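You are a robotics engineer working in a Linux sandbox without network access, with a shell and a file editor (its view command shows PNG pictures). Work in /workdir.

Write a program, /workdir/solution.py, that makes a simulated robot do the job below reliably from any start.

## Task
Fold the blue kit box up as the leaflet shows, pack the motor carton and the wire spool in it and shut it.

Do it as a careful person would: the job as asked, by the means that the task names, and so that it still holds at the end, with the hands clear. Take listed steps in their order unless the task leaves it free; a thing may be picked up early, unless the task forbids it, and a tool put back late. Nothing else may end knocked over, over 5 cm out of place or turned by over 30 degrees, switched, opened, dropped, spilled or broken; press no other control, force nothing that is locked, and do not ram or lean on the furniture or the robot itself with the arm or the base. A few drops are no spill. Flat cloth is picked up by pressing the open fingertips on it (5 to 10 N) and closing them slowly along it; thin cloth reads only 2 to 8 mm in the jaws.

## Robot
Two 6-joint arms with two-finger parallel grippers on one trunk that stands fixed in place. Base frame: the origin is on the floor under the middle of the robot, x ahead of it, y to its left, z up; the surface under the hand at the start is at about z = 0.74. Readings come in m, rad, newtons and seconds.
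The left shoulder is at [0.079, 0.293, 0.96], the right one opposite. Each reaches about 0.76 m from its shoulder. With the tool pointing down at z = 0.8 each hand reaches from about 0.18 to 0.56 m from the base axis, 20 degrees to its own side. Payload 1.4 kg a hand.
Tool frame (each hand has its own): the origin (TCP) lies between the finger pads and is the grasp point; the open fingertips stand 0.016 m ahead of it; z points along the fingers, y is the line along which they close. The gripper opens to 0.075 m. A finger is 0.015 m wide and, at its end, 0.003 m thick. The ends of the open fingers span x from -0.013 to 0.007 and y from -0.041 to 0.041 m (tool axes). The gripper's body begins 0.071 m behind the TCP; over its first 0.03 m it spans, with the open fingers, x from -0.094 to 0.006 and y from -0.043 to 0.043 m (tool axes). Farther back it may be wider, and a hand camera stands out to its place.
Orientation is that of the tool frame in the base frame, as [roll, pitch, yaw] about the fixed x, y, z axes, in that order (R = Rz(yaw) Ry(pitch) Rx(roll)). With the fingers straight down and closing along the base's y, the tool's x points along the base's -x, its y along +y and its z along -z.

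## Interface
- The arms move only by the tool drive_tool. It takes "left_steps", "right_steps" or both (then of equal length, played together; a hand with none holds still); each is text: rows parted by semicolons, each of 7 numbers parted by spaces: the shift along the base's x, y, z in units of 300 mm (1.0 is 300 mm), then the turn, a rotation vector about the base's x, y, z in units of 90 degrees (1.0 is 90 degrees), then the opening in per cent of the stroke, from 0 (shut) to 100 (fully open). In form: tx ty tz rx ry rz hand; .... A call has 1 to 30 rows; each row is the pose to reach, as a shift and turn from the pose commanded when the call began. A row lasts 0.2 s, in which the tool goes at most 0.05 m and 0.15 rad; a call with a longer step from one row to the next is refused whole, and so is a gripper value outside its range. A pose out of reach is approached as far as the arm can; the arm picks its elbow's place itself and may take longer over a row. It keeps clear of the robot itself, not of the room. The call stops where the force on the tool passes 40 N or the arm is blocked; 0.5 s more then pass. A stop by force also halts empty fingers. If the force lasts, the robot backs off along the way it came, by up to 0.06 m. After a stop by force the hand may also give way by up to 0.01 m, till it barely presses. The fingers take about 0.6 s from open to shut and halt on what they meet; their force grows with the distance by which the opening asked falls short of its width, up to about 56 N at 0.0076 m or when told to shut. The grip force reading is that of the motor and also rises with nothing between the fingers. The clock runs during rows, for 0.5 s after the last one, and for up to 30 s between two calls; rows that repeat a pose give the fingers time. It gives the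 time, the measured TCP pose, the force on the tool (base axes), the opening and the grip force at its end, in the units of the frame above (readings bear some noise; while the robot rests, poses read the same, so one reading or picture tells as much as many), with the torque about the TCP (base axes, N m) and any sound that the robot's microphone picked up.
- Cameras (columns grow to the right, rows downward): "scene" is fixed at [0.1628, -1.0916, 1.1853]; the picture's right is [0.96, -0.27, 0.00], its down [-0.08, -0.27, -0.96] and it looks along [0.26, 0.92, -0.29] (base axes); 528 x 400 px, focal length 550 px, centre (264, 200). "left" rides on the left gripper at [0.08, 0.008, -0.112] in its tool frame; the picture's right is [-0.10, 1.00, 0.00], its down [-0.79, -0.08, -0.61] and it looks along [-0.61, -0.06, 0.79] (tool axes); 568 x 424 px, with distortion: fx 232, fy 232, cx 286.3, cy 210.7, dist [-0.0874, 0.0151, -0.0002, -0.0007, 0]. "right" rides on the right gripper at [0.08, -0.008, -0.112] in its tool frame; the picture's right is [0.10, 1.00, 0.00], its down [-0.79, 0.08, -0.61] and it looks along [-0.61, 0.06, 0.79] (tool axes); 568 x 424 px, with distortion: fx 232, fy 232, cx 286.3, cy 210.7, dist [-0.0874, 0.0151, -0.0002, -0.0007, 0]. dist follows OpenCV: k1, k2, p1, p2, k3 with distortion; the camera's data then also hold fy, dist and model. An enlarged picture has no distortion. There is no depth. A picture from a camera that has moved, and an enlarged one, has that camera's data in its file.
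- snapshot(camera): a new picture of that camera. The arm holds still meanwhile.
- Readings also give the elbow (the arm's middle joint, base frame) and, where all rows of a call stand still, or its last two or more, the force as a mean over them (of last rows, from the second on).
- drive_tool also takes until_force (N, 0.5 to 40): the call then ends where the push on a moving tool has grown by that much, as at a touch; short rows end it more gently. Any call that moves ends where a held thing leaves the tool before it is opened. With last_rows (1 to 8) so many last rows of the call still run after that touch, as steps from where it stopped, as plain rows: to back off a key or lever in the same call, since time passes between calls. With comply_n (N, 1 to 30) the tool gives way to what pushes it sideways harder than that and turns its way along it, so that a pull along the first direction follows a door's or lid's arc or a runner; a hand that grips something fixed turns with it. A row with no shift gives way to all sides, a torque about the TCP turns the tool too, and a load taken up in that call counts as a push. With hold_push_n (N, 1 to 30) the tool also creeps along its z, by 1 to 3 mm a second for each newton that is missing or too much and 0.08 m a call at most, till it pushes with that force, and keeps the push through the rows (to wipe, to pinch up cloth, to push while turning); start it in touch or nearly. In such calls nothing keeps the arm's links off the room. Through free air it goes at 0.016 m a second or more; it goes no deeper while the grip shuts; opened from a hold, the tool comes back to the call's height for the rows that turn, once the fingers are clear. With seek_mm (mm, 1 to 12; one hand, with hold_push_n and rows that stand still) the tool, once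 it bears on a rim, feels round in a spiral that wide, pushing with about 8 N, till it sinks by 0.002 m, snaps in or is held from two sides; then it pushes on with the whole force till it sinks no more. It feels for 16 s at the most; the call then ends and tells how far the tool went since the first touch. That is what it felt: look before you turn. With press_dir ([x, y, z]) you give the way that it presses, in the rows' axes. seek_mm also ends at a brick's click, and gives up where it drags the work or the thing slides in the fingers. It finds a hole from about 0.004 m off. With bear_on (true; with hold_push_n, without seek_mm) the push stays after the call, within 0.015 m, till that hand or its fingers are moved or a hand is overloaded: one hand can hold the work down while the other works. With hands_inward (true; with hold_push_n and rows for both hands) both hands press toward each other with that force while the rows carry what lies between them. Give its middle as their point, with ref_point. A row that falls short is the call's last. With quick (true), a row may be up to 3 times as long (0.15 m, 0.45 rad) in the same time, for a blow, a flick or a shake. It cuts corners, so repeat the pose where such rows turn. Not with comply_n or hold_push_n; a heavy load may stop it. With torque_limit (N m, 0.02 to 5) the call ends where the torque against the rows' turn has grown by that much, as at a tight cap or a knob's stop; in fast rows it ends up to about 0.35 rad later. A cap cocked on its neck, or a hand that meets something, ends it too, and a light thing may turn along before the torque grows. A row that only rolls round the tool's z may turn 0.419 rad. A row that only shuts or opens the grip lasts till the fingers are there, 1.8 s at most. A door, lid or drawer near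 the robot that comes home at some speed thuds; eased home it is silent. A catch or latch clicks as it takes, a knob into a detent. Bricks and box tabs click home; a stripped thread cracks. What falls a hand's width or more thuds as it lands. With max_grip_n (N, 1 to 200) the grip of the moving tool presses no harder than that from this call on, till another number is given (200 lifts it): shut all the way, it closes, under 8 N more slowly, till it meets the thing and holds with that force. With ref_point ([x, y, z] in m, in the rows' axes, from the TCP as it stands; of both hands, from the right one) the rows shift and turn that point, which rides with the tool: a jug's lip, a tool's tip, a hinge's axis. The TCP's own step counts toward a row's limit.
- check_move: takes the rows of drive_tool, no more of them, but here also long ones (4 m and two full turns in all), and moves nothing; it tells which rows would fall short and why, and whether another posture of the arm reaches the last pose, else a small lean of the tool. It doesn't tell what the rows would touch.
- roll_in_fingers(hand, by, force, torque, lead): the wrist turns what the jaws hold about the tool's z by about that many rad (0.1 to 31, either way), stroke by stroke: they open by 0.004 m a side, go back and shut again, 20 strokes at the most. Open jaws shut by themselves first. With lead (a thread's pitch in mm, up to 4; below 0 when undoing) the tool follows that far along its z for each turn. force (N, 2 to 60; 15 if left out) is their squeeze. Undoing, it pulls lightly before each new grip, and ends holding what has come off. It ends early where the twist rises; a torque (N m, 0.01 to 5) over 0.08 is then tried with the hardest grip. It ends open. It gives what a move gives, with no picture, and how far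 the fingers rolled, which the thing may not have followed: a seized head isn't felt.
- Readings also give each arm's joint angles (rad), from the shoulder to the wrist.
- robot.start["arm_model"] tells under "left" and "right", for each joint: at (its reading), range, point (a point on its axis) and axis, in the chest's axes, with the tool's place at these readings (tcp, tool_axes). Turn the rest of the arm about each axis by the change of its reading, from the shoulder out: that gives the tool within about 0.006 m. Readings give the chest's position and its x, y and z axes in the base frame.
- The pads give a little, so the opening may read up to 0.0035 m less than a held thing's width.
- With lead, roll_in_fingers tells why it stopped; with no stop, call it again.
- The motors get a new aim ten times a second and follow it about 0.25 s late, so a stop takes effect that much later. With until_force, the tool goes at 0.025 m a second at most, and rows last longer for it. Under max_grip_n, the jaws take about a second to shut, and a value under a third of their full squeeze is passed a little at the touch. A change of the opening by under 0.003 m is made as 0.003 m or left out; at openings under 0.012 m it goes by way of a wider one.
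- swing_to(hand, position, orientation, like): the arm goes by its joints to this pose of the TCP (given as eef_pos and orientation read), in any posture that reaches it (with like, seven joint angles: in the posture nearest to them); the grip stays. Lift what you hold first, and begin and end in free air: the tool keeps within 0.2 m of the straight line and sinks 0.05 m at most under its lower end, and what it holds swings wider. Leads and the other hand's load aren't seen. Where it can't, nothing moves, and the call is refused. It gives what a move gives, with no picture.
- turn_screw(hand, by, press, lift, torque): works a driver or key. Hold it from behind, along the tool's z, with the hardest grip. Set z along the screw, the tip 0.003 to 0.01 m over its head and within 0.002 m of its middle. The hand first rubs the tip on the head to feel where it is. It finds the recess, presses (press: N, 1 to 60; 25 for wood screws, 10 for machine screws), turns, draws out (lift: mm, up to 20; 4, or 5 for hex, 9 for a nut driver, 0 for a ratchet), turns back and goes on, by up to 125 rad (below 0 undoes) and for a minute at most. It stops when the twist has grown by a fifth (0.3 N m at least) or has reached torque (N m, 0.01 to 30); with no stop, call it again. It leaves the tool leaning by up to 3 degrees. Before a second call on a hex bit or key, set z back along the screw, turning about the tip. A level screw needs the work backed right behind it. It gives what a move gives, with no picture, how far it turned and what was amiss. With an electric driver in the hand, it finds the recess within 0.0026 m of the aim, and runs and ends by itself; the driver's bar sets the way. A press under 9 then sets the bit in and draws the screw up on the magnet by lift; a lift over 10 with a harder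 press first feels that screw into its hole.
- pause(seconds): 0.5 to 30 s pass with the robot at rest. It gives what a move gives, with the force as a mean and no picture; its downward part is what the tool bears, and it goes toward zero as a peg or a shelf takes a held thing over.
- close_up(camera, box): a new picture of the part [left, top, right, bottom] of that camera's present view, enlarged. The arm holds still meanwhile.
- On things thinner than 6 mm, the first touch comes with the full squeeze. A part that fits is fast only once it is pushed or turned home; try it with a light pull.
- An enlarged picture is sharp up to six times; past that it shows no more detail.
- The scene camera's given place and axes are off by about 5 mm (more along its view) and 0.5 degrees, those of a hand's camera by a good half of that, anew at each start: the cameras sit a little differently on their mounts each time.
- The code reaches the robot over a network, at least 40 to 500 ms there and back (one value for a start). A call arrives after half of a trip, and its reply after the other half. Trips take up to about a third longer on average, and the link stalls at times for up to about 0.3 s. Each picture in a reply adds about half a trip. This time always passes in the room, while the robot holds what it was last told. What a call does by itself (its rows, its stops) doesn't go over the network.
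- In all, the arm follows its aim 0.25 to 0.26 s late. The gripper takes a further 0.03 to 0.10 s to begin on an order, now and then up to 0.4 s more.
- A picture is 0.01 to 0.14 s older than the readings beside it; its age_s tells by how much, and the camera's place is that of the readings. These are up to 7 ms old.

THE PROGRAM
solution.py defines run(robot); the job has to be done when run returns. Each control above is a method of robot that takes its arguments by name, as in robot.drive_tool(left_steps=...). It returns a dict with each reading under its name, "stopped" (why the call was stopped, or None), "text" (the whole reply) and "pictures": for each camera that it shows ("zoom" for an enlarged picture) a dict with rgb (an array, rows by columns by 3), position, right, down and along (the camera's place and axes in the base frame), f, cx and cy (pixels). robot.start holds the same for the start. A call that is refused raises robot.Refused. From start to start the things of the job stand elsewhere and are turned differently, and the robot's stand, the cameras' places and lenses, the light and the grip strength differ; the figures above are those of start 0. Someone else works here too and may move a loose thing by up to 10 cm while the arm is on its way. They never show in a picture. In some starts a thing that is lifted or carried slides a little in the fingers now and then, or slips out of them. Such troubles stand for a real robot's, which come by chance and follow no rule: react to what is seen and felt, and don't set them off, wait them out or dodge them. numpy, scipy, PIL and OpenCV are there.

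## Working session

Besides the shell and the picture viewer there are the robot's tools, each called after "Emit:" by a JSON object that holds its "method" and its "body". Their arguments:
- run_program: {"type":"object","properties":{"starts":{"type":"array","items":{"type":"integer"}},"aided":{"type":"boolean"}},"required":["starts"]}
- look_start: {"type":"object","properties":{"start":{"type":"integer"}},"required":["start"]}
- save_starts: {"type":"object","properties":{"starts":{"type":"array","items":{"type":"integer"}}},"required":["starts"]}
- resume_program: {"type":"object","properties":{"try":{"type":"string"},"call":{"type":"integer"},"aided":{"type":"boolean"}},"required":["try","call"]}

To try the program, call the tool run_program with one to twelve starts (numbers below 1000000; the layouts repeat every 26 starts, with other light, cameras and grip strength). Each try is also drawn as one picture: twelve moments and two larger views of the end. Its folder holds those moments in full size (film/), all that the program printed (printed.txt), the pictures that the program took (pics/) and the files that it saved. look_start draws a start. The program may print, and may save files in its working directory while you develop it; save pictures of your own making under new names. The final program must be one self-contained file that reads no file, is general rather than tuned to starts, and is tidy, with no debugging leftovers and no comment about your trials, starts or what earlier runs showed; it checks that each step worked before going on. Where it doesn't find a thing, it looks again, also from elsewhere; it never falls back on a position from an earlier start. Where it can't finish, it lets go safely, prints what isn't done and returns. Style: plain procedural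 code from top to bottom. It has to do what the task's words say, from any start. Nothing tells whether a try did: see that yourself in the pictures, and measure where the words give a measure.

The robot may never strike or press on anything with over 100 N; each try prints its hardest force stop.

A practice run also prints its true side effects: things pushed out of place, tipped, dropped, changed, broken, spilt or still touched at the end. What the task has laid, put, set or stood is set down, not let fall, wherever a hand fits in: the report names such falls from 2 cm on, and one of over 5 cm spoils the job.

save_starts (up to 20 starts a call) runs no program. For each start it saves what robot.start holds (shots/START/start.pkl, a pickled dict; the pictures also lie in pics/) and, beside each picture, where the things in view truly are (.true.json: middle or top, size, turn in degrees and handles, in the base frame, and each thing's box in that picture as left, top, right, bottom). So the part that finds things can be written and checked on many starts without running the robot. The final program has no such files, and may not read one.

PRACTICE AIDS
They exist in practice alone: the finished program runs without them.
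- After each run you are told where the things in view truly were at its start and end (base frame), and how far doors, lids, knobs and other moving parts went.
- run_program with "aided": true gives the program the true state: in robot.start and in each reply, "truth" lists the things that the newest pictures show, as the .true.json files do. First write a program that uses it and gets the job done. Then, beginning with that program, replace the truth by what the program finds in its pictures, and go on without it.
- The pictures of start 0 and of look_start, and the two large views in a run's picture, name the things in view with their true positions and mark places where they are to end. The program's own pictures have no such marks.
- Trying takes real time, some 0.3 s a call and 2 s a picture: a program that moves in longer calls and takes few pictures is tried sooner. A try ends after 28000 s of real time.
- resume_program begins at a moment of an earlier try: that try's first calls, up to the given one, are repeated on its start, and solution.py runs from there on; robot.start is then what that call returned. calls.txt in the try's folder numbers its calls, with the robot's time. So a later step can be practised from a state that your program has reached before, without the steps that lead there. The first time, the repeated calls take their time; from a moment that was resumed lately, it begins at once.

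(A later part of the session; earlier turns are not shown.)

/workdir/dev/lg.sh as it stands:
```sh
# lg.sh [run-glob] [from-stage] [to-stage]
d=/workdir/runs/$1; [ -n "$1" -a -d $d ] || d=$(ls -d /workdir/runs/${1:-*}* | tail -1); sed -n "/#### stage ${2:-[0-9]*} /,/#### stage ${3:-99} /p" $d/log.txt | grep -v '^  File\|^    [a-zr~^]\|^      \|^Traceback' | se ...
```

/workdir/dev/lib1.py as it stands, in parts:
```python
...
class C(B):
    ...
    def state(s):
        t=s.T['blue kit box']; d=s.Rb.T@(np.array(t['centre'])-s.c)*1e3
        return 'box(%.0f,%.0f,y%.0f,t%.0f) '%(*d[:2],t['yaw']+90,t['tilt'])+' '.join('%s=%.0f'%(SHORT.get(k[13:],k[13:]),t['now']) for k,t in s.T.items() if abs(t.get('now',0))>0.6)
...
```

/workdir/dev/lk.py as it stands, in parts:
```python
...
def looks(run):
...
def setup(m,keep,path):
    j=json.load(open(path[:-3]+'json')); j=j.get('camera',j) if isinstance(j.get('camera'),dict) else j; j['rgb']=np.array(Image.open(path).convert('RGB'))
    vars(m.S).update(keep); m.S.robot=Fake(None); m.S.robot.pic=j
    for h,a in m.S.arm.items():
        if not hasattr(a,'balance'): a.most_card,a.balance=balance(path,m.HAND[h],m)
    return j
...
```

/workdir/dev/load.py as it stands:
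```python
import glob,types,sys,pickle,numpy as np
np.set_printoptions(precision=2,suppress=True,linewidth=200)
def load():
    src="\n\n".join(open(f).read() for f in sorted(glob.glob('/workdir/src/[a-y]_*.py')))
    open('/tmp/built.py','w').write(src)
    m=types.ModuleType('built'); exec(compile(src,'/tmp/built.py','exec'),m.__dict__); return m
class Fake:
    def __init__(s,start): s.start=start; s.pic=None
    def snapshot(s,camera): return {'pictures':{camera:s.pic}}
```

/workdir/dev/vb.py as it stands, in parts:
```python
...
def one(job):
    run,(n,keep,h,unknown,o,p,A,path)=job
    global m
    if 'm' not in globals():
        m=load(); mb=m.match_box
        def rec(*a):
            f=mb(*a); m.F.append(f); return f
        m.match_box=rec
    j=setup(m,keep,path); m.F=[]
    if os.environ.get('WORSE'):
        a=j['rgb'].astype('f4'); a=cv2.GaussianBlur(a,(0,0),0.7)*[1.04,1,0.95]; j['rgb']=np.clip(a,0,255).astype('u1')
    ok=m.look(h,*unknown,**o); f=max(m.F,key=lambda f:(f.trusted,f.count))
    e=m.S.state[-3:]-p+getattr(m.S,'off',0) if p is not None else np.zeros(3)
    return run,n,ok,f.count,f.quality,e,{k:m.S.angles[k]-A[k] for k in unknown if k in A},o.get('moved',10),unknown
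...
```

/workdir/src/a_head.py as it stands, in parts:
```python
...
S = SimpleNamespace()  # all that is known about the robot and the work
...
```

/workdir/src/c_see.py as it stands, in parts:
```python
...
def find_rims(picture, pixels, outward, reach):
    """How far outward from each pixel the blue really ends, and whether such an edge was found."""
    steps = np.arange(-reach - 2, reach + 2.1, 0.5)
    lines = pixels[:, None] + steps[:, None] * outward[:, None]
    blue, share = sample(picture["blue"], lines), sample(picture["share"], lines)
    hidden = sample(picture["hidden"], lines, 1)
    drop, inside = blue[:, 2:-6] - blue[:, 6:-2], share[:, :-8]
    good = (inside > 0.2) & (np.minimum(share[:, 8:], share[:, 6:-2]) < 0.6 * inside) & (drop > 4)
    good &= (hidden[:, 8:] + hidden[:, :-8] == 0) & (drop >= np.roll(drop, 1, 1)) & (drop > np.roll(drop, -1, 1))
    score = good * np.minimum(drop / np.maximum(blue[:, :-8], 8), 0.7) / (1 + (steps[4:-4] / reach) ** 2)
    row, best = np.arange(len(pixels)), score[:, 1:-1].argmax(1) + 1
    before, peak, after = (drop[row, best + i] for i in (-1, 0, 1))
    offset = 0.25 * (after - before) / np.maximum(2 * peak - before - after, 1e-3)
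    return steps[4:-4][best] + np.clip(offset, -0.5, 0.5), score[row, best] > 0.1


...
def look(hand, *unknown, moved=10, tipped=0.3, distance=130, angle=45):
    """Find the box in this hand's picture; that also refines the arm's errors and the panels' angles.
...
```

```bash
cd /workdir; cp /tmp/c_see_c.py src/c_see.py; cp /tmp/a_head_c.py src/a_head.py; sed -i 's/if not hasattr(a,.balance.): a.most_card,a.balance=balance(path,m.HAND\[h\],m)/if not hasattr(a,"balance"): a.most_card,a.balance=balance(path,m.HAND[h],m)/' dev/lk.py; sed -i "s/a=cv2.GaussianBlur(a,(0,0),0.7)\*\[1.04,1,0.95\]/a=cv2.GaussianBlur(a,(0,0),0.8)/" dev/vb.py; R="096_start1020 096_start1022 096_start1018 094_start123"; WORSE=1 python dev/vb.py w1 $R; sed -i 's/good = (inside > 0.2)/good = (inside > 0.16)/' src/c_see.py;  WORSE=1 python dev/vb.py w2 $R; python dev/vb.py e $R 096_start1017 094_start144
```

```text
096_start1020 18 failed [(11, 25), (27, 24), (43, 24)] q 0.73/0.71  big []
096_start1022 10 failed [] q 0.75/0.67  big []
096_start1018 74 failed [(419, 77), (483, 71)] q 0.81/0.54 err 1.34 big []
094_start123 85 failed [(400, 77), (460, 65)] q 0.80/0.54 err 1.80 big []
096_start1020 18 failed [(11, 24), (27, 24), (43, 25)] q 0.74/0.71  big []
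096_start1022 10 failed [] q 0.75/0.68  big []
096_start1018 74 failed [(419, 77), (483, 72)] q 0.81/0.54 err 1.34 big []
094_start123 85 failed [(400, 77), (460, 78)] q 0.81/0.55 err 1.80 big []
096_start1020 18 failed [(11, 24), (27, 24), (43, 23)] q 0.81/0.77  big []
096_start1022 10 failed [] q 0.79/0.70  big []
096_start1018 74 failed [(419, 77), (483, 72)] q 0.83/0.55 err 1.29 big []
094_start123 85 failed [(4, 28), (400, 77), (460, 69)] q 0.83/0.58 err 1.71 big []
096_start1017 78 failed [(412, 79), (469, 84)] q 0.83/0.56 err 1.33 big []
094_start144 71 failed [(444, 82)] q 0.84/0.65 err 0.82 big []
```

```bash
cd /workdir; sed -i 's/good = (inside > 0.16)/good = (inside > 0.18)/' src/c_see.py; cat > /tmp/c.py <<'E'
import sys; sys.path.insert(0,'/workdir/dev')
from lk import *
m=load()
for run in ('094_start123','096_start1017','096_start1018','096_start1021','096_start1024'):
  for n,keep,h,unknown,o,p,A,path in looks(run):
    if h==1 and keep['reply']['right_finger_gap']>0.007 and keep['reply']['right_finger_gap']<0.013 and unknown:
        out=[]
        for mv in (10,4):
            setup(m,pickle.loads(pickle.dumps(keep)),path); ok=m.look(h,*unknown,**{**o,'moved':mv}); out.append('%s %s %s'%(ok,(m.S.state[-3:]-p+m.S.off).round(1),[round(m.S.angles[k]-A.get(k,np.nan)) if k in A else None for k in unknown]))
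        print(run[4:],n,unknown,*out)
E
python /tmp/c.py 2>&1 | tr -s ' '; sh dev/lg.sh 096_start1016 8 9 | grep -v travel | head -14| cut -c1-120;  sh dev/lg.sh 096_start1025 11 12 | grep -v travel| cut -c1-120;  sh dev/lg.sh 096_start1026 5 6 | grep -v travel| cut -c1-120
```

```text
start123 414 ('back',) True [-0.7 0.2 0.3] [1] True [-0.6 0.2 0.3] [1]
start123 423 ('back',) True [-0.2 1.1 0.2] [None] True [-0.2 1.1 0.2] [None]
start123 434 ('left wing',) True [-1.6 0.5 0.5] [3] True [-1.5 0.4 0.5] [3]
start123 446 ('right wing',) True [-1.1 0.9 -0.3] [None] True [-1.2 0.9 -0.3] [None]
start123 448 ('right wing',) True [ 10. -10.9 -0.8] [None] True [ 3.2 -3.4 0.3] [None]
start123 460 ('back', 'flap') False [ 2.2 -3.2 0.2] [None, 0] False [ 2.2 -3.2 0.2] [None, 0]
start123 462 ('back', 'flap') True [ 1.3 -1.4 -0.1] [None, 0] True [ 2. -4.2 -0.1] [None, 2]
start123 464 ('back', 'flap') True [-0.4 -1. -0.5] [3, -2] True [-0.3 -1. -0.5] [3, -2]
start1017 425 ('back',) True [ 0.2 0.6 -0.5] [1] True [ 0.3 0.7 -0.5] [1]
start1017 434 ('back',) True [-0.6 0.3 -0.6] [None] True [-0.6 0.4 -0.6] [None]
start1017 445 ('left wing',) True [-0.2 0.2 -0. ] [2] True [-0.2 0.2 -0. ] [2]
start1017 457 ('right wing',) True [-0.1 0.4 -0.9] [None] True [-0.1 0.4 -0.9] [None]
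start1017 469 ('back', 'flap') False [-0.1 1.8 -0.7] [None, 0] False [-0.1 1.8 -0.7] [None, 0]
start1017 471 ('back', 'flap') True [ 3.8 -1.5 -0.5] [None, 0] True [ 3.6 -1.5 -0.6] [None, 0]
start1017 473 ('back', 'flap') True [ 0.9 -1.2 -1. ] [3, -1] True [ 0.9 -1.2 -0.9] [3, -2]
start1018 434 ('back',) True [1.6 1. 0. ] [1] True [ 1.6 0.9 -0. ] [1]
start1018 443 ('back',) True [ 1. 1.4 -0.1] [None] True [ 0.9 1.4 -0.1] [None]
start1018 457 ('left wing',) True [-0.5 1.4 0.1] [0] True [-0.5 1.4 0.1] [0]
start1018 470 ('right wing',) True [-0.1 1.7 0. ] [None] True [-0.1 1.7 0. ] [None]
start1018 483 ('back', 'flap') False [-0.9 1.3 0. ] [None, -1] False [-0.9 1.3 0. ] [None, -1]
start1018 485 ('back', 'flap') True [ 3. -0.6 -0.1] [None, 1] True [ 2.8 -0.3 -0.1] [None, 0]
start1021 427 ('back',) True [-1.1 -0.8 0.2] [1] True [-1. -0.8 0.2] [1]
start1021 436 ('back',) True [-1.1 -0.4 -0.2] [None] True [-1.1 -0.4 -0.2] [None]
start1021 448 ('left wing',) True [-2.5 -0. 0.1] [-1] True [-2.5 -0.1 0.1] [-1]
start1021 460 ('right wing',) True [-1.2 -0.1 -0.2] [None] True [-1.2 -0.1 -0.2] [None]
start1021 473 ('back', 'flap') False [-1.1 -1.1 -0.2] [None, 0] False [-1.1 -1.1 -0.2] [None, 0]
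start1021 475 ('back', 'flap') True [ 1.3 -0.8 0.1] [None, 0] True [ 1.3 -1. 0.1] [None, 0]
start1024 432 ('back',) True [ 0.1 -0.6 -0.7] [1] True [ 0.1 -0.6 -0.7] [1]
start1024 441 ('back',) True [ 0.3 -0.2 0.2] [None] True [ 0.2 -0.2 0.2] [None]
start1024 452 ('left wing',) True [-0.2 0.7 -0.4] [3] True [-0.2 0.7 -0.4] [3]
start1024 464 ('right wing',) True [ 0.5 0.5 -0.1] [None] True [ 0.4 0.3 -0.1] [None]
start1024 466 ('right wing',) True [-0.8 -0.6 -0.4] [None] True [-0.7 -0.6 -0.4] [None]
start1024 479 ('back', 'flap') False [ 3.7 -1.3 0.3] [None, 0] False [ 3.7 -1.3 0.3] [None, 0]
start1024 481 ('back', 'flap') True [ 3.8 -1. -0.2] [None, -1] True [ 3.8 -1.2 -0.2] [None, -1]
start1024 483 ('back', 'flap') True [ 0.8 -0.7 -0.6] [2, -3] True [ 0.9 -0.7 -0.6] [2, -3]
#### stage 8 square the left side call 212 top -0.0 time 309.6 real 199
LOOK 215 r 209/0.92 ok [401.5 -4.4 3.3] err [-0.6 0.4 -0.6] sL 58/59 cpu0.9
 217 r 10 -40 11 > 11 -40 12 F2,3,-0 g0  
 218 r 10 -40 3 > 5 -46 0 F-2,-1,13 g0  
LOOK 220 l 214/0.83 ok [402.7 -5.1 3.3] err [ 0.6 -0.3 -0.7] cpu0.1
 222 l 0 129 34 > 1 131 37 F-3,1,1 g0  
 223 l 0 70 32 > -1 69 35 F-5,3,1 g0  
 224 l 0 64 29 > -1 56 23 F-2,2,1 g0  
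 225 l 0 61 25 > -2 28 4 F0,-0,1 g0  
 226 l 0 107 89 > -3 105 87 F-2,-0,-2 g0  
 228 r 3 -44 85 > 2 -44 80 F-2,-1,-2 g0  
LOOK 230 r 204/0.91 ok [401.8 -4.5 3.4] err [-0.2 0.3 -0.6] beL -3/0 sL 62/59 cpu0.1
 231 l -53 307 160 > -53 307 158 F-1,-0,-1 g0  
 232 r -67 -80 116 > -67 -79 113 F-1,-1,-2 g0  
#### stage 11 turn the box call 261 top -0.0 time 415.0 real 277
LOOK 263 r 238/0.80 ok [398.7 -4.9 5. ] err [0.1 0.3 0.5] fr 0/0 beL -7/-4 beR -11/-6 cpu1.0
 265 r -10 -89 17 > -11 -92 17 F-3,-2,1 g40  
 266 r jaws 0 > 2.1 box(-0,-2,-1,t0) sR=79
 267 r 93 -52 41 > 88 -51 41 F-0,0,2 g2 box(6,-26,79,t11) fr=7 top=2 in=2 sR=92 
 268 r -25 -85 41 > -26 -83 40 b0,-5,0 F-0,2,0 g2 box(-11,2,-4,t10) 
 269 r -10 -85 17 > -1 -92 39 b0,-5,0 F-7,5,6 g2 box(2,-6,-1,t10) fr=1 bk=6 
 270 r -1 -92 39 > 2 -89 40 F-4,5,1 g2 box(5,-2,-1,t9) 
 271 r jaws 40 > 40.2 box(4,-2,-2,t0) bk=0 sR=82
 272 r -21 -87 106 > -21 -85 100 F4,-6,0 g40 box(4,-2,-2,t0) 
LOOK 274 r 239/0.51 239/0.51 ok [413.7 -16.2 87.4] err [-0.9 0. 0.9] fr 0/-0 cpu2.2
 275 l 309 98 161 > 309 100 159 F1,1,-0 g0  
 276 r -91 65 114 > -92 67 110 F0,-4,-1 g0  
#### again 11 call 277
LOOK 279 r 253/0.67 253/0.68 ok [413.3 -14.8 87.5] err [-1.3 1.4 1. ] fr 0/-0 cpu1.9
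 281 r -10 -88 17 > -11 -89 21 F0,-2,-0 g40  REACH -0.04 
 282 r -10 -88 17 > -9 -90 18 b1,1,-3 F0,-1,0 g40  REACH -0.04 
 283 r jaws 0 > 2.1  sR=86
 284 r -30 -84 41 > -29 -86 49 F1,-2,3 g2 box(-11,0,-1,t26) fr=25 sR=92 
 285 r -25 -85 41 > -24 -86 49 b-1,1,0 F1,-2,5 g2 box(-6,-1,-2,t26) 
 286 r -10 -85 17 > -10 -85 25 b-1,1,0 F-3,4,2 g2 box(1,1,-2,t2) fr=11 
 287 r -10 -85 25 > -9 -84 25 F-0,-0,1 g2 box(1,1,-2,t2) 
 288 r jaws 40 > 40.2 box(1,1,-2,t0) sR=82
 289 r -26 -79 92 > -26 -76 87 F-0,1,-1 g40 box(1,1,-2,t0) 
LOOK 291 r 239/0.65 247/0.68 ok [409.8 -17.8 87.2] err [-0.8 1.5 0.7] sL 71/79 fr 10/10 cpu1.9
#### stage 12 fold the front wall up call 291 top 1.3 time 468.6 real 317
#### stage 5 fold the right side up call 122 top -0.0 time 155.6 real 100
LOOK 124 l 307/0.85 ok [402.4 9.6 2.2] err [-0.5 -0.2 -0. ] sR -1/-0 sL 4/-0 cpu1.6
 126 l -10 109 11 > -8 109 13 F1,0,2 g0  
 127 l -10 109 3 > -16 115 2 F-0,0,16 g0  
LOOK 129 r 293/0.86 ok [402.3 10.3 2.2] err [-0.6 0.5 0. ] cpu0.2
 131 r -20 -107 1 > -18 -109 7 F-4,-2,4 g75  
 132 r -20 -72 3 > -20 -90 4 F-4,-4,4 g75  
 133 r -20 -112 52 > -22 -110 50 F3,2,-1 g75  
 134 r -20 -112 97 > -22 -111 92 F-0,1,-2 g75  
LOOK 136 r 290/0.86 ok [402.1 10.6 2.3] err [-0.8 0.8 0.1] cpu0.2
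 138 r 5 -139 40 > 5 -143 42 F-2,-1,2 g45  
 139 r 5 -133 20 > 4 -134 22 F-1,-2,3 g44  
 140 r 5 -133 26 > 4 -134 22 F-2,-0,-1 g45  
 141 r 5 -91 25 > 15 -112 23 F-2,-11,6 g45 box(5,4,3,t0) 
 142 r 5 -91 25 > 23 -104 22 b-9,18,0 F-1,-13,6 g45 box(9,10,5,t0) 
 143 r 5 -91 25 > 23 -105 23 b-13,15,0 F2,-10,1 g45 box(9,10,5,t0) 
 144 r 5 -91 25 > 23 -105 24 b-15,14,0 F3,-10,1 g45 box(9,10,5,t0) 
 145 r 5 -98 9 > 5 -97 10 F-0,1,1 g0 box(9,10,6,t0) 
 146 l -18 120 85 > -22 121 81 F-0,-0,-1 g0 box(9,10,6,t0) 
 148 r 5 -97 85 > 4 -97 84 F-1,1,-2 g0 box(9,10,6,t0) 
#### again 5 call 149
LOOK 151 l 349/0.85 ok [410.3 20.4 7.3] err [-0.6 -0.4 -0.8] sR -0/0 sL 4/-0 cpu1.8
 154 l -55 108 11 > -55 111 14 F0,1,1 g0  
 155 l -55 108 11 > -58 110 9 b0,-2,-3 F-0,1,1 g0  
 156 l -55 108 11 > -53 105 11 b3,-4,-1 F-2,3,-0 g0  
 157 l -55 108 11 > -54 106 10 b0,-2,-1 F1,-0,0 g0  
 158 l -55 108 3 > -57 110 4 b0,-2,-1 F-2,1,9 g0  
 160 r -55 -108 11 > -56 -107 13 F-2,-2,1 g0  
 161 r -55 -108 3 > -60 -109 3 F-0,-1,9 g0  
 162 l -57 101 3 > -58 103 5 b0,-2,-1 F-1,7,9 g0 box(-2,-5,-0,t0) 
 162 r -66 -115 3 > -66 -116 3 F5,1,8 g0 box(-2,-5,-0,t0) 
 163 l -58 93 3 > -59 94 5 b0,-2,-1 F-1,6,10 g0 box(-8,-16,-3,t0) 
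 163 r -77 -122 3 > -79 -123 3 F3,2,8 g0 box(-8,-16,-3,t0) 
 164 l -54 95 3 > -57 98 4 b0,-2,-1 F-3,-0,10 g0 box(-8,-16,-3,t0) 
 164 r -81 -119 3 > -77 -120 4 F2,-3,8 g0 box(-8,-16,-3,t0) 
 165 l -54 95 3 > -57 97 4 b0,-2,-1 F-3,2,10 g0 box(-8,-16,-3,t0) 
 165 r -81 -119 3 > -77 -121 3 F3,-1,9 g0 box(-8,-16,-3,t0) 
 166 l -54 95 3 > -57 97 4 b0,-2,-1 F-3,1,11 g0 box(-8,-16,-3,t0) 
 166 r -81 -119 3 > -77 -120 4 F3,-1,8 g0 box(-8,-16,-3,t0) 
 167 l -57 97 74 > -57 97 71 F1,0,-1 g0 box(-8,-16,-3,t0) 
 167 r -77 -120 74 > -79 -120 71 F1,0,-1 g0 box(-8,-16,-3,t0) 
LOOK 170 l 321/0.87 ok [404.8 4.3 3.7] err [ 0.8 0.5 -0.4] sR -1/-0 sL 3/-0 cpu1.7
 172 l -10 109 11 > -10 108 12 F-0,-1,0 g0  
 173 l -10 109 3 > -15 113 2 F1,-0,16 g0  
LOOK 175 r 291/0.87 ok [404.4 4.5 3.8] err [ 0.5 0.6 -0.4] cpu0.2
 177 r -20 -107 1 > -20 -110 7 F-5,-2,5 g75  
 178 r -20 -72 3 > -23 -90 5 F-4,-5,2 g75  
 179 r -20 -112 52 > -24 -112 51 F5,2,-1 g75 box(-0,0,0,t7) sL=7 wL=2 
 180 r -20 -112 97 > -21 -112 94 F0,-0,-1 g75 box(-0,0,0,t7) 
LOOK 182 r 215/0.65 214/0.64 ok [404. 4.8 3.7] err [ 0. -0. -0.5] sL 4/7 cpu0.4
 184 r 5 -139 40 > 4 -141 43 F1,-1,2 g45 box(-0,0,1,t7) 
 185 r 5 -133 20 > 4 -134 22 F-1,-1,1 g45 box(-0,0,1,t7) 
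 186 r 5 -133 26 > 4 -133 23 F1,-1,-2 g45 box(-0,0,1,t7) 
 187 r 5 -91 25 > 5 -90 26 F-0,-1,-1 g45 box(-0,0,1,t7) 
 188 r 5 -98 9 > 6 -91 16 F-0,3,2 g3 box(-0,-1,1,t5) sR=24 sL=5 
 189 r 5 -55 123 > 4 -50 122 F-1,1,-1 g3 box(-2,19,-0,t41) sR=27 bk=10 sL=36 
 190 l -14 113 85 > -15 114 81 F2,-1,-2 g0 box(-1,19,-0,t37) sR=31 bk=2 sL=22 lid=2 
 192 r 5 -89 17 > 4 -83 21 F-3,-3,2 g3 box(0,3,1,t5) sR=71 fr=2 bk=-1 sL=17 lid=-0 
 193 r 5 -81 9 > 8 -80 13 F-1,-2,1 g3 box(1,4,2,t2) sR=107 
 194 r 5 -94 16 > 4 -92 15 F-2,-1,1 g3 box(-1,-4,1,t3) sR=61 
 195 r 4 -92 15 > 4 -93 15 F-1,-1,1 g3 box(-1,-4,1,t3) 
 196 r jaws 24 > 23.8 box(-1,-4,1,t0) 
 197 r -25 -120 72 > -24 -119 71 F4,1,-0 g24 box(-1,-4,1,t0) 
LOOK 200 l 291/0.89 ok [402.4 0.2 3.8] err [-0.5 -0.7 -0.3] sR 61/60 sL 18/17 cpu1.8
#### stage 6 fold the left side up call 200 top -0.0 time 279.1 real 186
```

```bash
cd /workdir; ls; ls dev | head -80; wc -l src/*; cat dev/b.sh
```

```text
dev
pics
runs
shots
solution.py
src
start0
__pycache__
ang.py
b.sh
bench.py
cal1.py
cal2.py
cal3.py
coll.py
dry.py
e1.py
e10.py
e11.py
e12.py
e13.py
e14.py
e15.py
e16.py
e17.py
e18.py
e19.py
e2.py
e20.py
e21.py
e22.py
e23.py
e24.py
e25.py
e26.py
e27.py
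e28.py
e29.py
e3.py
e30.py
e31.py
e32.py
e33.py
e34.py
e35.py
e36.py
e37.py
e38.py
e39.py
e4.py
e40.py
e41.py
e42.py
e43.py
e44.py
e45.py
e46.py
e47.py
e48.py
e5.py
e6.py
e7.py
e8.py
e9.py
ed.py
elb.py
final_v1.py
fitcoll.py
fitk.py
harness.py
kin.py
lg.sh
lib0.py
lib1.py
lk.py
load.py
lstat.py
mk.sh
mont.py
off.py
pc.py
r1.py
r2.py
spheres.pkl
srch.py
t1.py
t2.py
  203 src/a_head.py
  277 src/b_arm.py
  300 src/c_see.py
  260 src/d_moves.py
  535 src/e_steps.py
 1575 total
# usage: b.sh STOP TRIES [run stage] [extra.py]   builds the dev program;  b.sh final builds the final one
cd /workdir
python - "$@" <<'P'
import sys,glob,pickle
src="\n\n".join(open(f).read() for f in sorted(glob.glob('src/[a-y]_*.py')))
a=sys.argv[1:]
if a[0]!='final':
    extra=''
    if a[-1].endswith('.py'): extra=open(a.pop()).read()
    res=(a[2],int(a[3])) if len(a)>2 else None
    src+="\nSTOP=%d; TRIES=%d; RESUME=%r\n"%(int(a[0]),int(a[1]),res)+open('dev/harness.py').read()+"\n"+extra
    if res and res[1]<=40:
        for r0 in res[0].split(','):
            for f in sorted(glob.glob('runs/%s/stage%02d.pkl'%(r0 if '_' in r0 else r0+'_start*',res[1]))): print(f.split('/')[1],'call',pickle.load(open(f,'rb'))[2])
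else:
    src=src.replace("    S.match = max(matches)\n","")
compile(src,'s','exec'); open('solution.py','w').write(src)
P
```

```bash
cd /workdir; cat src/a_head.py src/b_arm.py
```

```text
"""Fold the blue kit box, pack the motor carton and the wire spool in it, and shut it.

Lengths are in millimetres and angles in degrees; joint angles are in radians.
Box axes: u points from the front wall to the lid, v to the left of that, z up from the table.
A pose is (fingertip position, tool axes, jaw gap), in box axes unless it is said to be in base axes.
Folded card springs back to about six tenths of its fold, so most creases are folded too far first.
"""
from contextlib import suppress
from types import SimpleNamespace

import cv2
import numpy as np
from scipy.spatial.transform import Rotation

LEFT, RIGHT = 1, -1
HAND = {LEFT: "left", RIGHT: "right"}
U, V, Z = np.eye(3)
TABLE = 740.0
CARD = 3.0
TIP = 16.0 * Z
STROKE = 75.0
JOINTS = [0, 1, 3, 4, 5, 6]

ITEMS = {
    "carton": SimpleNamespace(hand=LEFT, width=45, seen_at=28, ring=66, contrast=0.04, likeness=0.6, aside=(450, 400)),
    "spool": SimpleNamespace(hand=RIGHT, width=48, seen_at=13, ring=48, contrast=0.02, likeness=0.7, aside=(450, -370)),
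}

S = SimpleNamespace()  # all that is known about the robot and the work


class Unfinished(Exception):
    """The job cannot go on."""


# ---------------------------------------------------------------- geometry

def sin(degrees):
    return np.sin(np.radians(degrees))


def cos(degrees):
    return np.cos(np.radians(degrees))


def length(vector):
    return np.linalg.norm(vector, axis=-1)


def wrap(degrees):
    return (degrees + 180) % 360 - 180


def from_rotvec(vector):
    return cv2.Rodrigues(np.array(vector, float))[0]


def to_rotvec(matrix):
    return Rotation.from_matrix(matrix).as_rotvec()


def turn(axis, degrees):
    return from_rotvec(axis * np.radians(degrees))


def tool_axes(along, wedge):
    """The fingers point along the first vector; their wide side, opposite the camera, faces the second."""
    z = along / length(along)
    x = z * (wedge @ z) - wedge
    x /= length(x)
    return np.column_stack([x, np.cross(z, x), z])


def upright(wedge, lean=0, towards=0):
    """Fingers down, wide side to the heading `wedge`, then tipped by `lean` to point to the heading `towards`."""
    return turn(turn(Z, towards) @ V, -lean) @ tool_axes(-Z, turn(Z, wedge) @ U)


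def shifted(pose, shift=(0, 0, 0), gap=None):
    return np.add(pose[0], shift), pose[1], pose[2] if gap is None else gap


def backed(pose, distance):
    return shifted(pose, -distance * pose[1][:, 2])


def swung(pose, rotation, pivot=(0, 0, 0)):
    return pivot + rotation @ np.subtract(pose[0], pivot), rotation @ pose[1], pose[2]


def box_frame(place=None):
    x, y, heading = S.state[-3:] if place is None else place
    return turn(Z, heading), np.array([x, y, TABLE])


def to_base(pose, place=None):
    rotation, origin = box_frame(place)
    return origin + rotation @ pose[0], rotation @ pose[1], pose[2]


def to_box(pose):
    rotation, origin = box_frame()
    return rotation.T @ (pose[0] - origin), rotation.T @ pose[1], pose[2]


# ---------------------------------------------------------------- the blank

def make_panels():
    """Every panel with its parent, a point on its crease, the direction away from that, and its flat outline."""
    def mirrored(points):
        return [(u, -v) for u, v in points[::-1]]

    middle = {
        "base": (None, 0, 1, [(76.5, 86.5), (-76.5, 86.5)]),
        "front": ("base", -76.5, -1, [(-76.5, 88), (-120, 88)]),
        "top": ("front", -120, -1, [(-120, 84), (-126.3, 84)]),
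        "inner": ("top", -126.3, -1, [(-126.3, 83.7), (-168, 81)]),
        "back": ("base", 76.5, 1, [(120, 86.5), (76.5, 86.5)]),
        "lid": ("back", 120, 1, [(263, 83), (120, 83)]),
        "flap": ("lid", 263, 1, [(297.5, 65.5), (263, 77.2)]),
    }
    outlines = {
        "side": [(73.5, 86.5), (73.5, 129.9), (-73.5, 129.9), (-73.5, 86.5)],
        "front ear": [(-73.5, 90.1), (-73.5, 127.9), (-110, 127.9), (-129.6, 117.8), (-129.6, 90.1)],
        "back ear": [(123.7, 90.1), (123.7, 117.8), (104, 127.9), (73.5, 127.9), (73.5, 90.1)],
        "wing": [(255.5, 83), (242.6, 117), (164.5, 117), (152, 111), (141, 104), (133, 97.5), (128, 90.5), (126, 83)],
    }
    rows = [(name, parent, u * U, way * U, half + mirrored(half)) for name, (parent, u, way, half) in middle.items()]
    for side, word in HAND.items():
        creases = {"side": ("base", 86.5 * side * V, side * V), "front ear": (word + " side", -73.5 * U, -U),
                   "back ear": (word + " side", 73.5 * U, U), "wing": ("lid", 83 * side * V, side * V)}
        for name, points in outlines.items():
            rows.append((f"{word} {name}", *creases[name], points if side == LEFT else mirrored(points)))
    panels = {}
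    for name, parent, point, away, outline in rows:
        outline = np.array(outline, float)
        edges = np.roll(outline, -1, 0) - outline
        normals = np.c_[edges[:, 1], -edges[:, 0]] / length(edges)[:, None]
        panels[name] = SimpleNamespace(
            parent=parent, point=point, away=away, axis=np.cross(away, Z), outline=outline, normals=normals,
            offsets=(normals * outline).sum(1), chain=[name] + panels[parent].chain if parent else [])
    return panels


PANELS = make_panels()
SLOTS = [np.array([(-72.8, b), (-67.8, b), (-67.8, a), (-72.8, a)]) for a, b in ((29.3, 66.2), (-66.2, -29.3))]


def make_rim_samples():
    """Points along the rims of both faces of every panel: panel number, face, u, v and the rim's direction."""
    samples = []
    for number, (name, panel) in enumerate(PANELS.items()):
        for loop in [panel.outline] + (SLOTS if name == "base" else []):
            for a, b in zip(loop, np.roll(loop, -1, 0)):
                span = length(b - a)
                count = max(1, int((span - 2) / (4 if span > 50 else 2.4)))
                for i in range(count):
                    u, v = a + (b - a) / span * (1 + (span - 2) * (i + 0.5) / count)
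                    on_tab = u < -167.5 and 27 < abs(v) < 68
                    samples += [] if on_tab else [[number, face, u, v, *(b - a) / span] for face in (1, -1)]
    return np.array(samples)


def make_face_samples():
    """Points spread over the panels: panel number, u and v."""
    grid = np.mgrid[-165:300:14, -126:127:12].reshape(2, -1).T
    return np.vstack([np.insert(grid[(grid @ panel.normals.T < panel.offsets - 1).all(1)], 0, number, 1)
                      for number, panel in enumerate(PANELS.values())])


RIM_SAMPLES = make_rim_samples()
FACE_SAMPLES = make_face_samples()


def fold(angles):
    """The rotation and shift that take every panel from the flat blank to its place in box axes."""
    places = {"base": (np.eye(3), CARD / 2 * Z)}
    for name, panel in list(PANELS.items())[1:]:
        rotation, shift = places[panel.parent]
        bend = turn(panel.axis, angles[name])
        places[name] = rotation @ bend, shift + rotation @ (panel.point - bend @ panel.point)
    return places


def folded_points(angles, numbers, flat):
    """Flat points of the numbered panels in box axes, with the rotations of their panels."""
    rotations, shifts = (np.array(part)[numbers] for part in zip(*fold(angles).values()))
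    return np.einsum("nij,nj->ni", rotations, flat) + shifts, rotations


def on_panel(name, angle, along, radius, toward, slant, gap=0, flip=False, others=None):
    """The pose that pinches a panel, folded by `angle`, at `radius` from its crease and `along` that crease.

    At slant 0 the fingers come over the free edge; at slant 90 they lie along the crease and point `toward`.
    """
    panel = PANELS[name]
    rotation, shift = fold({**S.angles, **(others or {}), name: angle})[name]
    point = panel.point + radius * panel.away + along * np.abs(toward)
    fingers = toward * sin(slant) - panel.away * cos(slant)
    wedge = toward * cos(slant) + panel.away * sin(slant)
    return rotation @ point + shift, rotation @ tool_axes(fingers, -wedge if flip else wedge), gap


# ---------------------------------------------------------------- the arms

# Errors of one arm: joint zeros (6), camera shift and turn (6), base shift and turn (6), sag of four joints (4).
ERROR_MEAN = np.r_[np.zeros(15), np.radians([0, -0.8, 0]), 0.001, 0.0005, 0.010, 0.014]
ERROR_SPREAD = np.r_[np.radians([0.8, 0.8, 1.0, 1.7, 1.7, 2.6]), 2.3, 2.3, 2.6, np.radians([0.3, 0.25, 0.2]),
                     7, 3, 2, np.radians([0.35, 0.4, 0.2]), 0.0004, 0.002, 0.004, 0.005]
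ERRORS = {LEFT: slice(0, 22), RIGHT: slice(22, 44)}
BACKLASH = 0.0017
LEAST_ELBOW = 0.6  # a straighter arm moves in jerks
GIVE = np.array([0.0125, 0.0135, 0.013, 0.11, 0.114, 0.1]) / 1000  # radians for each newton millimetre


def reading(hand, name):
    return np.array(S.reply[f"{HAND[hand]}_{name}"])


def joints(hand):
    return reading(hand, "joint angles")[JOINTS]


def jaw_gap(hand):
    return 1000 * float(reading(hand, "finger_gap"))


def read_pose(hand):
    return 1000 * reading(hand, "eef_pos"), Rotation.from_euler("xyz", reading(hand, "orientation")).as_matrix()


def camera_frame(picture):
    axes = np.column_stack([picture["right"], picture["down"], picture["along"]])
    return Rotation.from_matrix(axes).as_matrix(), 1000 * np.array(picture["position"])


def begin(robot):
    """Set up the knowledge from the robot's first reply."""
    S.robot, S.reply, S.arm = robot, robot.start, {}
    chest, chest_axes = np.array(S.reply["chest position"]), np.array(S.reply["chest axes"]).T
    for hand, word in HAND.items():
        model = S.reply["arm_model"][word]
        position, axes = read_pose(hand)
        camera_axes, camera = camera_frame(S.reply["pictures"][word])
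        joint_axes = np.array(model["axis"])[JOINTS] @ chest_axes.T
        S.arm[hand] = SimpleNamespace(
            at=np.array(model["at"])[JOINTS], limits=np.array(model["range"])[JOINTS].T + [[0.025], [-0.025]],
            points=1000 * (np.array(model["point"])[JOINTS] @ chest_axes.T + chest),
            axes=joint_axes / length(joint_axes)[:, None], tcp=position, tool=axes,
            camera=axes.T @ (camera - position), camera_axes=axes.T @ camera_axes,
            command=(position, axes, STROKE), bias=np.zeros(3), push=np.zeros(3), play=0.0, adrift=False,
            most_card=500, balance=np.ones(3, "f4"))
        S.arm[hand].limits[0, 2] = LEAST_ELBOW
    S.state = np.r_[ERROR_MEAN, ERROR_MEAN, 420, 0, 0]
    S.covariance = np.diag(np.r_[ERROR_SPREAD, ERROR_SPREAD, 0, 0, 0] ** 2)
    S.angles = {name: 0.0 for name in PANELS}
    S.locked, S.items, S.clicks = {"base"}, {}, 0


def forward(hand, q):
    """The TCP, the tool axes, and the points and axes of the joints for these joint angles."""
    arm = S.arm[hand]
    rotation, shift, points, axes = np.eye(3), np.zeros(3), [], []
    for point, axis, change in zip(arm.points, arm.axes, q - arm.at):
        points.append(rotation @ point + shift)
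        axes.append(rotation @ axis)
        rotation = rotation @ from_rotvec(axis * change)
        shift = points[-1] - rotation @ point
    return rotation @ arm.tcp + shift, rotation @ arm.tool, np.array(points), np.array(axes)


def inverse(hand, position, axes, q=None):
    """Joint angles for a TCP pose, and how far they stay from their limits; out of reach, the tool's turn gives way."""
    arm = S.arm[hand]
    if q is None:
        out = position - arm.points[0]
        heading = np.arctan2(out[1], out[0])
        roll = np.radians(wrap(np.degrees(np.arctan2(-axes[1, 0], -axes[0, 0]) - heading)))
        q = np.array([-heading * hand, 0.6, 1.5, 0.8, 1.57, np.clip(roll * hand, -1.8, 1.8)])
    for _ in range(40):
        now, now_axes, points, joint_axes = forward(hand, q)
        error = np.r_[position - now, 60 * to_rotvec(axes @ now_axes.T)]
        jacobian = np.vstack([np.cross(joint_axes, now - points).T, 60 * joint_axes.T])
        for _ in range(2):
            change = jacobian.T @ np.linalg.solve(jacobian @ jacobian.T + 10 * np.eye(6), error)
            jacobian[:, ((q <= arm.limits[0]) & (change < 0)) | ((q >= arm.limits[1]) & (change > 0))] = 0
        if np.abs(change).max() < 1e-4:
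            break
        q = np.clip(q + change * min(1, 0.4 / np.abs(change).max()), *arm.limits)
    return q, np.min([q - arm.limits[0], arm.limits[1] - q]) - length(error) / 60


def pose_error(hand, q, errors):
    """The shift and the turn that lead from the tool's read pose to its true one."""
    arm = S.arm[hand]
    position, axes, points, joint_axes = forward(hand, q)
    centres = np.array([points[1:3].mean(0), points[2:4].mean(0), points[4], points[5] + 40 * axes[:, 2]])
    weights = np.outer([0.0118, 0.0098, 0.0059, 0.0069], -Z)
    load = [joint_axes[j] @ np.cross(centres[j - 1:] - points[j], weights[j - 1:]).sum(0) for j in range(1, 5)]
    bent, bent_axes = forward(hand, q + errors[:6] + np.r_[arm.play, errors[18:] * load, 0])[:2]
    tilt = from_rotvec(errors[15:18])
    return tilt @ (bent - arm.points[0]) + arm.points[0] + errors[12:15] - position, tilt @ bent_axes @ axes.T


def fingertip(hand):
    """The true pose of a hand."""
    position, axes = read_pose(hand)
    shift, rotation = pose_error(hand, joints(hand), S.state[ERRORS[hand]])
    return to_box((position + shift + rotation @ axes @ TIP, rotation @ axes, jaw_gap(hand)))


def motor_pose(hand, pose, q=None):
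    """The TCP pose to command so that the hand truly takes this pose, and the joint angles there."""
    tip, axes, gap = to_base(pose)
    shift, rotation = np.zeros(3), np.eye(3)
    for _ in range(2):
        q = inverse(hand, tip - axes @ TIP - shift, rotation.T @ axes, q)[0]
        shift, rotation = pose_error(hand, q, S.state[ERRORS[hand]])
    return (tip - axes @ TIP - shift, rotation.T @ axes, gap), q


def pushing(hand, target, q):
    """The TCP pose to command so that the soft joints give the fingertip its wanted push at the target."""
    if not S.arm[hand].push.any():
        return target
    position, axes, points, joint_axes = forward(hand, q)
    torques = np.cross(joint_axes, position + axes @ TIP - points) @ S.arm[hand].push
    return (*forward(hand, q + GIVE * torques)[:2], target[2])


def between(start, end, step, angle):
    """Poses that lead from one to another in equal steps, of at most this length and turn."""
    rotvec = to_rotvec(end[1] @ start[1].T)
    count = int(max(length(end[0] - start[0]) / step, length(rotvec) / angle)) + 1
    return [(start[0] + (end[0] - start[0]) * t, from_rotvec(rotvec * t) @ start[1], start[2] + (end[2] - start[2]) * t)
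            for t in np.arange(1, count + 1) / count]


def make_rows(hand, targets, step):
    """Short steps from the commanded pose through the targets, each of them within the arm's reach."""
    q, rows = joints(hand), [S.arm[hand].command]
    for target in targets:
        for position, axes, gap in between(rows[-1], target, step, 0.135):
            q = inverse(hand, position, axes, q)[0]
            rows += between(rows[-1], (*forward(hand, q)[:2], gap), max(step + 2, 45), 0.145)
    return rows[1:]


def row_text(start, row):
    numbers = np.r_[(row[0] - start[0]) / 300, to_rotvec(row[1] @ start[1].T) / (np.pi / 2),
                    np.clip(100 * row[2] / STROKE, 0, 100)]
    return " ".join(f"{number:.5f}" for number in numbers)


def drive(targets, step=30, dwell=0, **options):
    """Run hands through TCP poses, given as {hand: [pose, ...]}; False if the motion was cut short."""
    rows = {hand: make_rows(hand, poses, step) for hand, poses in targets.items()}
    count = max(len(part) for part in rows.values()) + round(dwell / 0.2)
    for first in range(0, count, 30):
        before = {hand: (arm.command, joints(hand)[0]) for hand, arm in S.arm.items()}
        steps = {}
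        for hand, part in rows.items():
            chunk = [part[min(i, len(part) - 1)] for i in range(first, min(first + 30, count))]
            steps[HAND[hand] + "_steps"] = ";".join(row_text(S.arm[hand].command, row) for row in chunk)
            S.arm[hand].command = chunk[-1]
        S.reply = S.robot.drive_tool(**steps, **options)
        S.clicks += sum(line.count("click") for line in S.reply["text"].splitlines() if line.startswith("heard"))
        complete = True
        for hand, arm in S.arm.items():
            arm.play = np.clip(arm.play - joints(hand)[0] + before[hand][1], -BACKLASH, BACKLASH)
            short = f"{HAND[hand]} hand out of reach" in S.reply["text"]
            arm.adrift |= bool(S.reply["stopped"]) or short
            if S.reply["stopped"] or short and length(read_pose(hand)[0] - arm.command[0]) > 10:
                arm.command, complete = (*read_pose(hand), arm.command[2]), False
        if not complete:
            # A stop takes the push off both hands, so a hand that holds the work down has to press again.
            idle = {hand: [before[hand][0]] for hand in HAND if hand not in rows}
            for _ in range(3 if idle else 0):
                if S.reply["stopped"]:
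                    drive({**idle, **{hand: [S.arm[hand].command] for hand in rows}})
            return False
    return True


def move_together(paths, **options):
    targets = {}
    for hand, poses in paths.items():
        q, targets[hand] = joints(hand), []
        for pose in poses:
            target, q = motor_pose(hand, pose, q)
            targets[hand].append(shifted(pushing(hand, target, q), S.arm[hand].bias))
    return drive(targets, **options)


def move(hand, *poses, **options):
    return move_together({hand: poses}, **options)


def correct(hand, pose, axes=(1, 1, 1), gain=0.9, limit=20):
    """Lead the hand's commands by what it trails behind this pose; gives the error that was found."""
    arm = S.arm[hand]
    error = (pose[0] - fingertip(hand)[0]) * axes
    arm.bias = arm.bias + gain * box_frame()[0] @ error
    arm.bias *= limit / max(limit, length(arm.bias))
    return length(error)


def relax(hand):
    S.arm[hand].bias, S.arm[hand].push = np.zeros(3), np.zeros(3)


def push(hand, pose, force, **options):
    """Bear with a force, in newtons along the box's axes, on what the fingertips meet at a pose."""
    S.arm[hand].push = box_frame()[0] @ force
    return move(hand, pose, **{"step": 12, **options})


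def settle(hand, pose, within=2.0, axes=(1, 1, 1), limit=20, **options):
    """Move to a pose and correct for the soft joints until the hand is there."""
    for _ in range(4):
        move(hand, pose, **options)
        if length((pose[0] - fingertip(hand)[0]) * axes) < within:
            return True
        correct(hand, pose, axes, limit=limit)
    return False


def travel(hand, pose, **options):
    """Go through free air by the joints, so that the wrist turns the way it can."""
    arm = S.arm[hand]
    relax(hand)
    target, goal = motor_pose(hand, pose)
    start, height = joints(hand), read_pose(hand)[0][2]
    way = []
    for t in np.linspace(0, 1, int(np.abs(goal - start).max() / 0.35) + 2)[1:-1]:
        position, axes = forward(hand, start + (goal - start) * t)[:2]
        way.append((np.r_[position[:2], height + (target[0][2] - height) * t], axes, pose[2]))
    if not drive({hand: way + [target]}, step=40, **options):
        return False
    if arm.adrift:
        # After a stop the commanded pose is known only roughly; this sets it anew.
        position, axes, _ = arm.command
        with suppress(S.robot.Refused):
            S.reply = S.robot.swing_to(hand=HAND[hand], position=(position / 1000).tolist(),
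                                       orientation=Rotation.from_matrix(axes).as_euler("xyz").tolist(),
                                       like=reading(hand, "joint angles").tolist())
            arm.adrift = False
    return True


def set_jaws(hand, gap, dwell=0.6, **options):
    return drive({hand: [shifted(S.arm[hand].command, gap=gap)]}, dwell=dwell, **options)


def wait(hand, seconds):
    drive({hand: [S.arm[hand].command]}, dwell=seconds)


def park(hand):
    if length(read_pose(hand)[0] - [330, 300 * hand, 905]) > 25:
        travel(hand, to_box((np.array([330, 300 * hand, 890]), upright(0), 0)))


def press(hand, point, axes, force):
    """Come down on a point with the shut fingertips, and bear on it."""
    pose = (np.array(point, float), axes, 0)
    travel(hand, shifted(pose, 75 * Z))
    settle(hand, shifted(pose, 8 * Z), 3)
    push(hand, pose, -force * Z)


def rise(hand, height=85):
    """Take the load off a hand, then lift it straight up."""
    relax(hand)
    pose = shifted(fingertip(hand), gap=S.arm[hand].command[2])
    for _ in range(2):
        if move(hand, shifted(pose, 4 * Z), shifted(pose, max(10, height - pose[0][2]) * Z), step=20):
            return
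```

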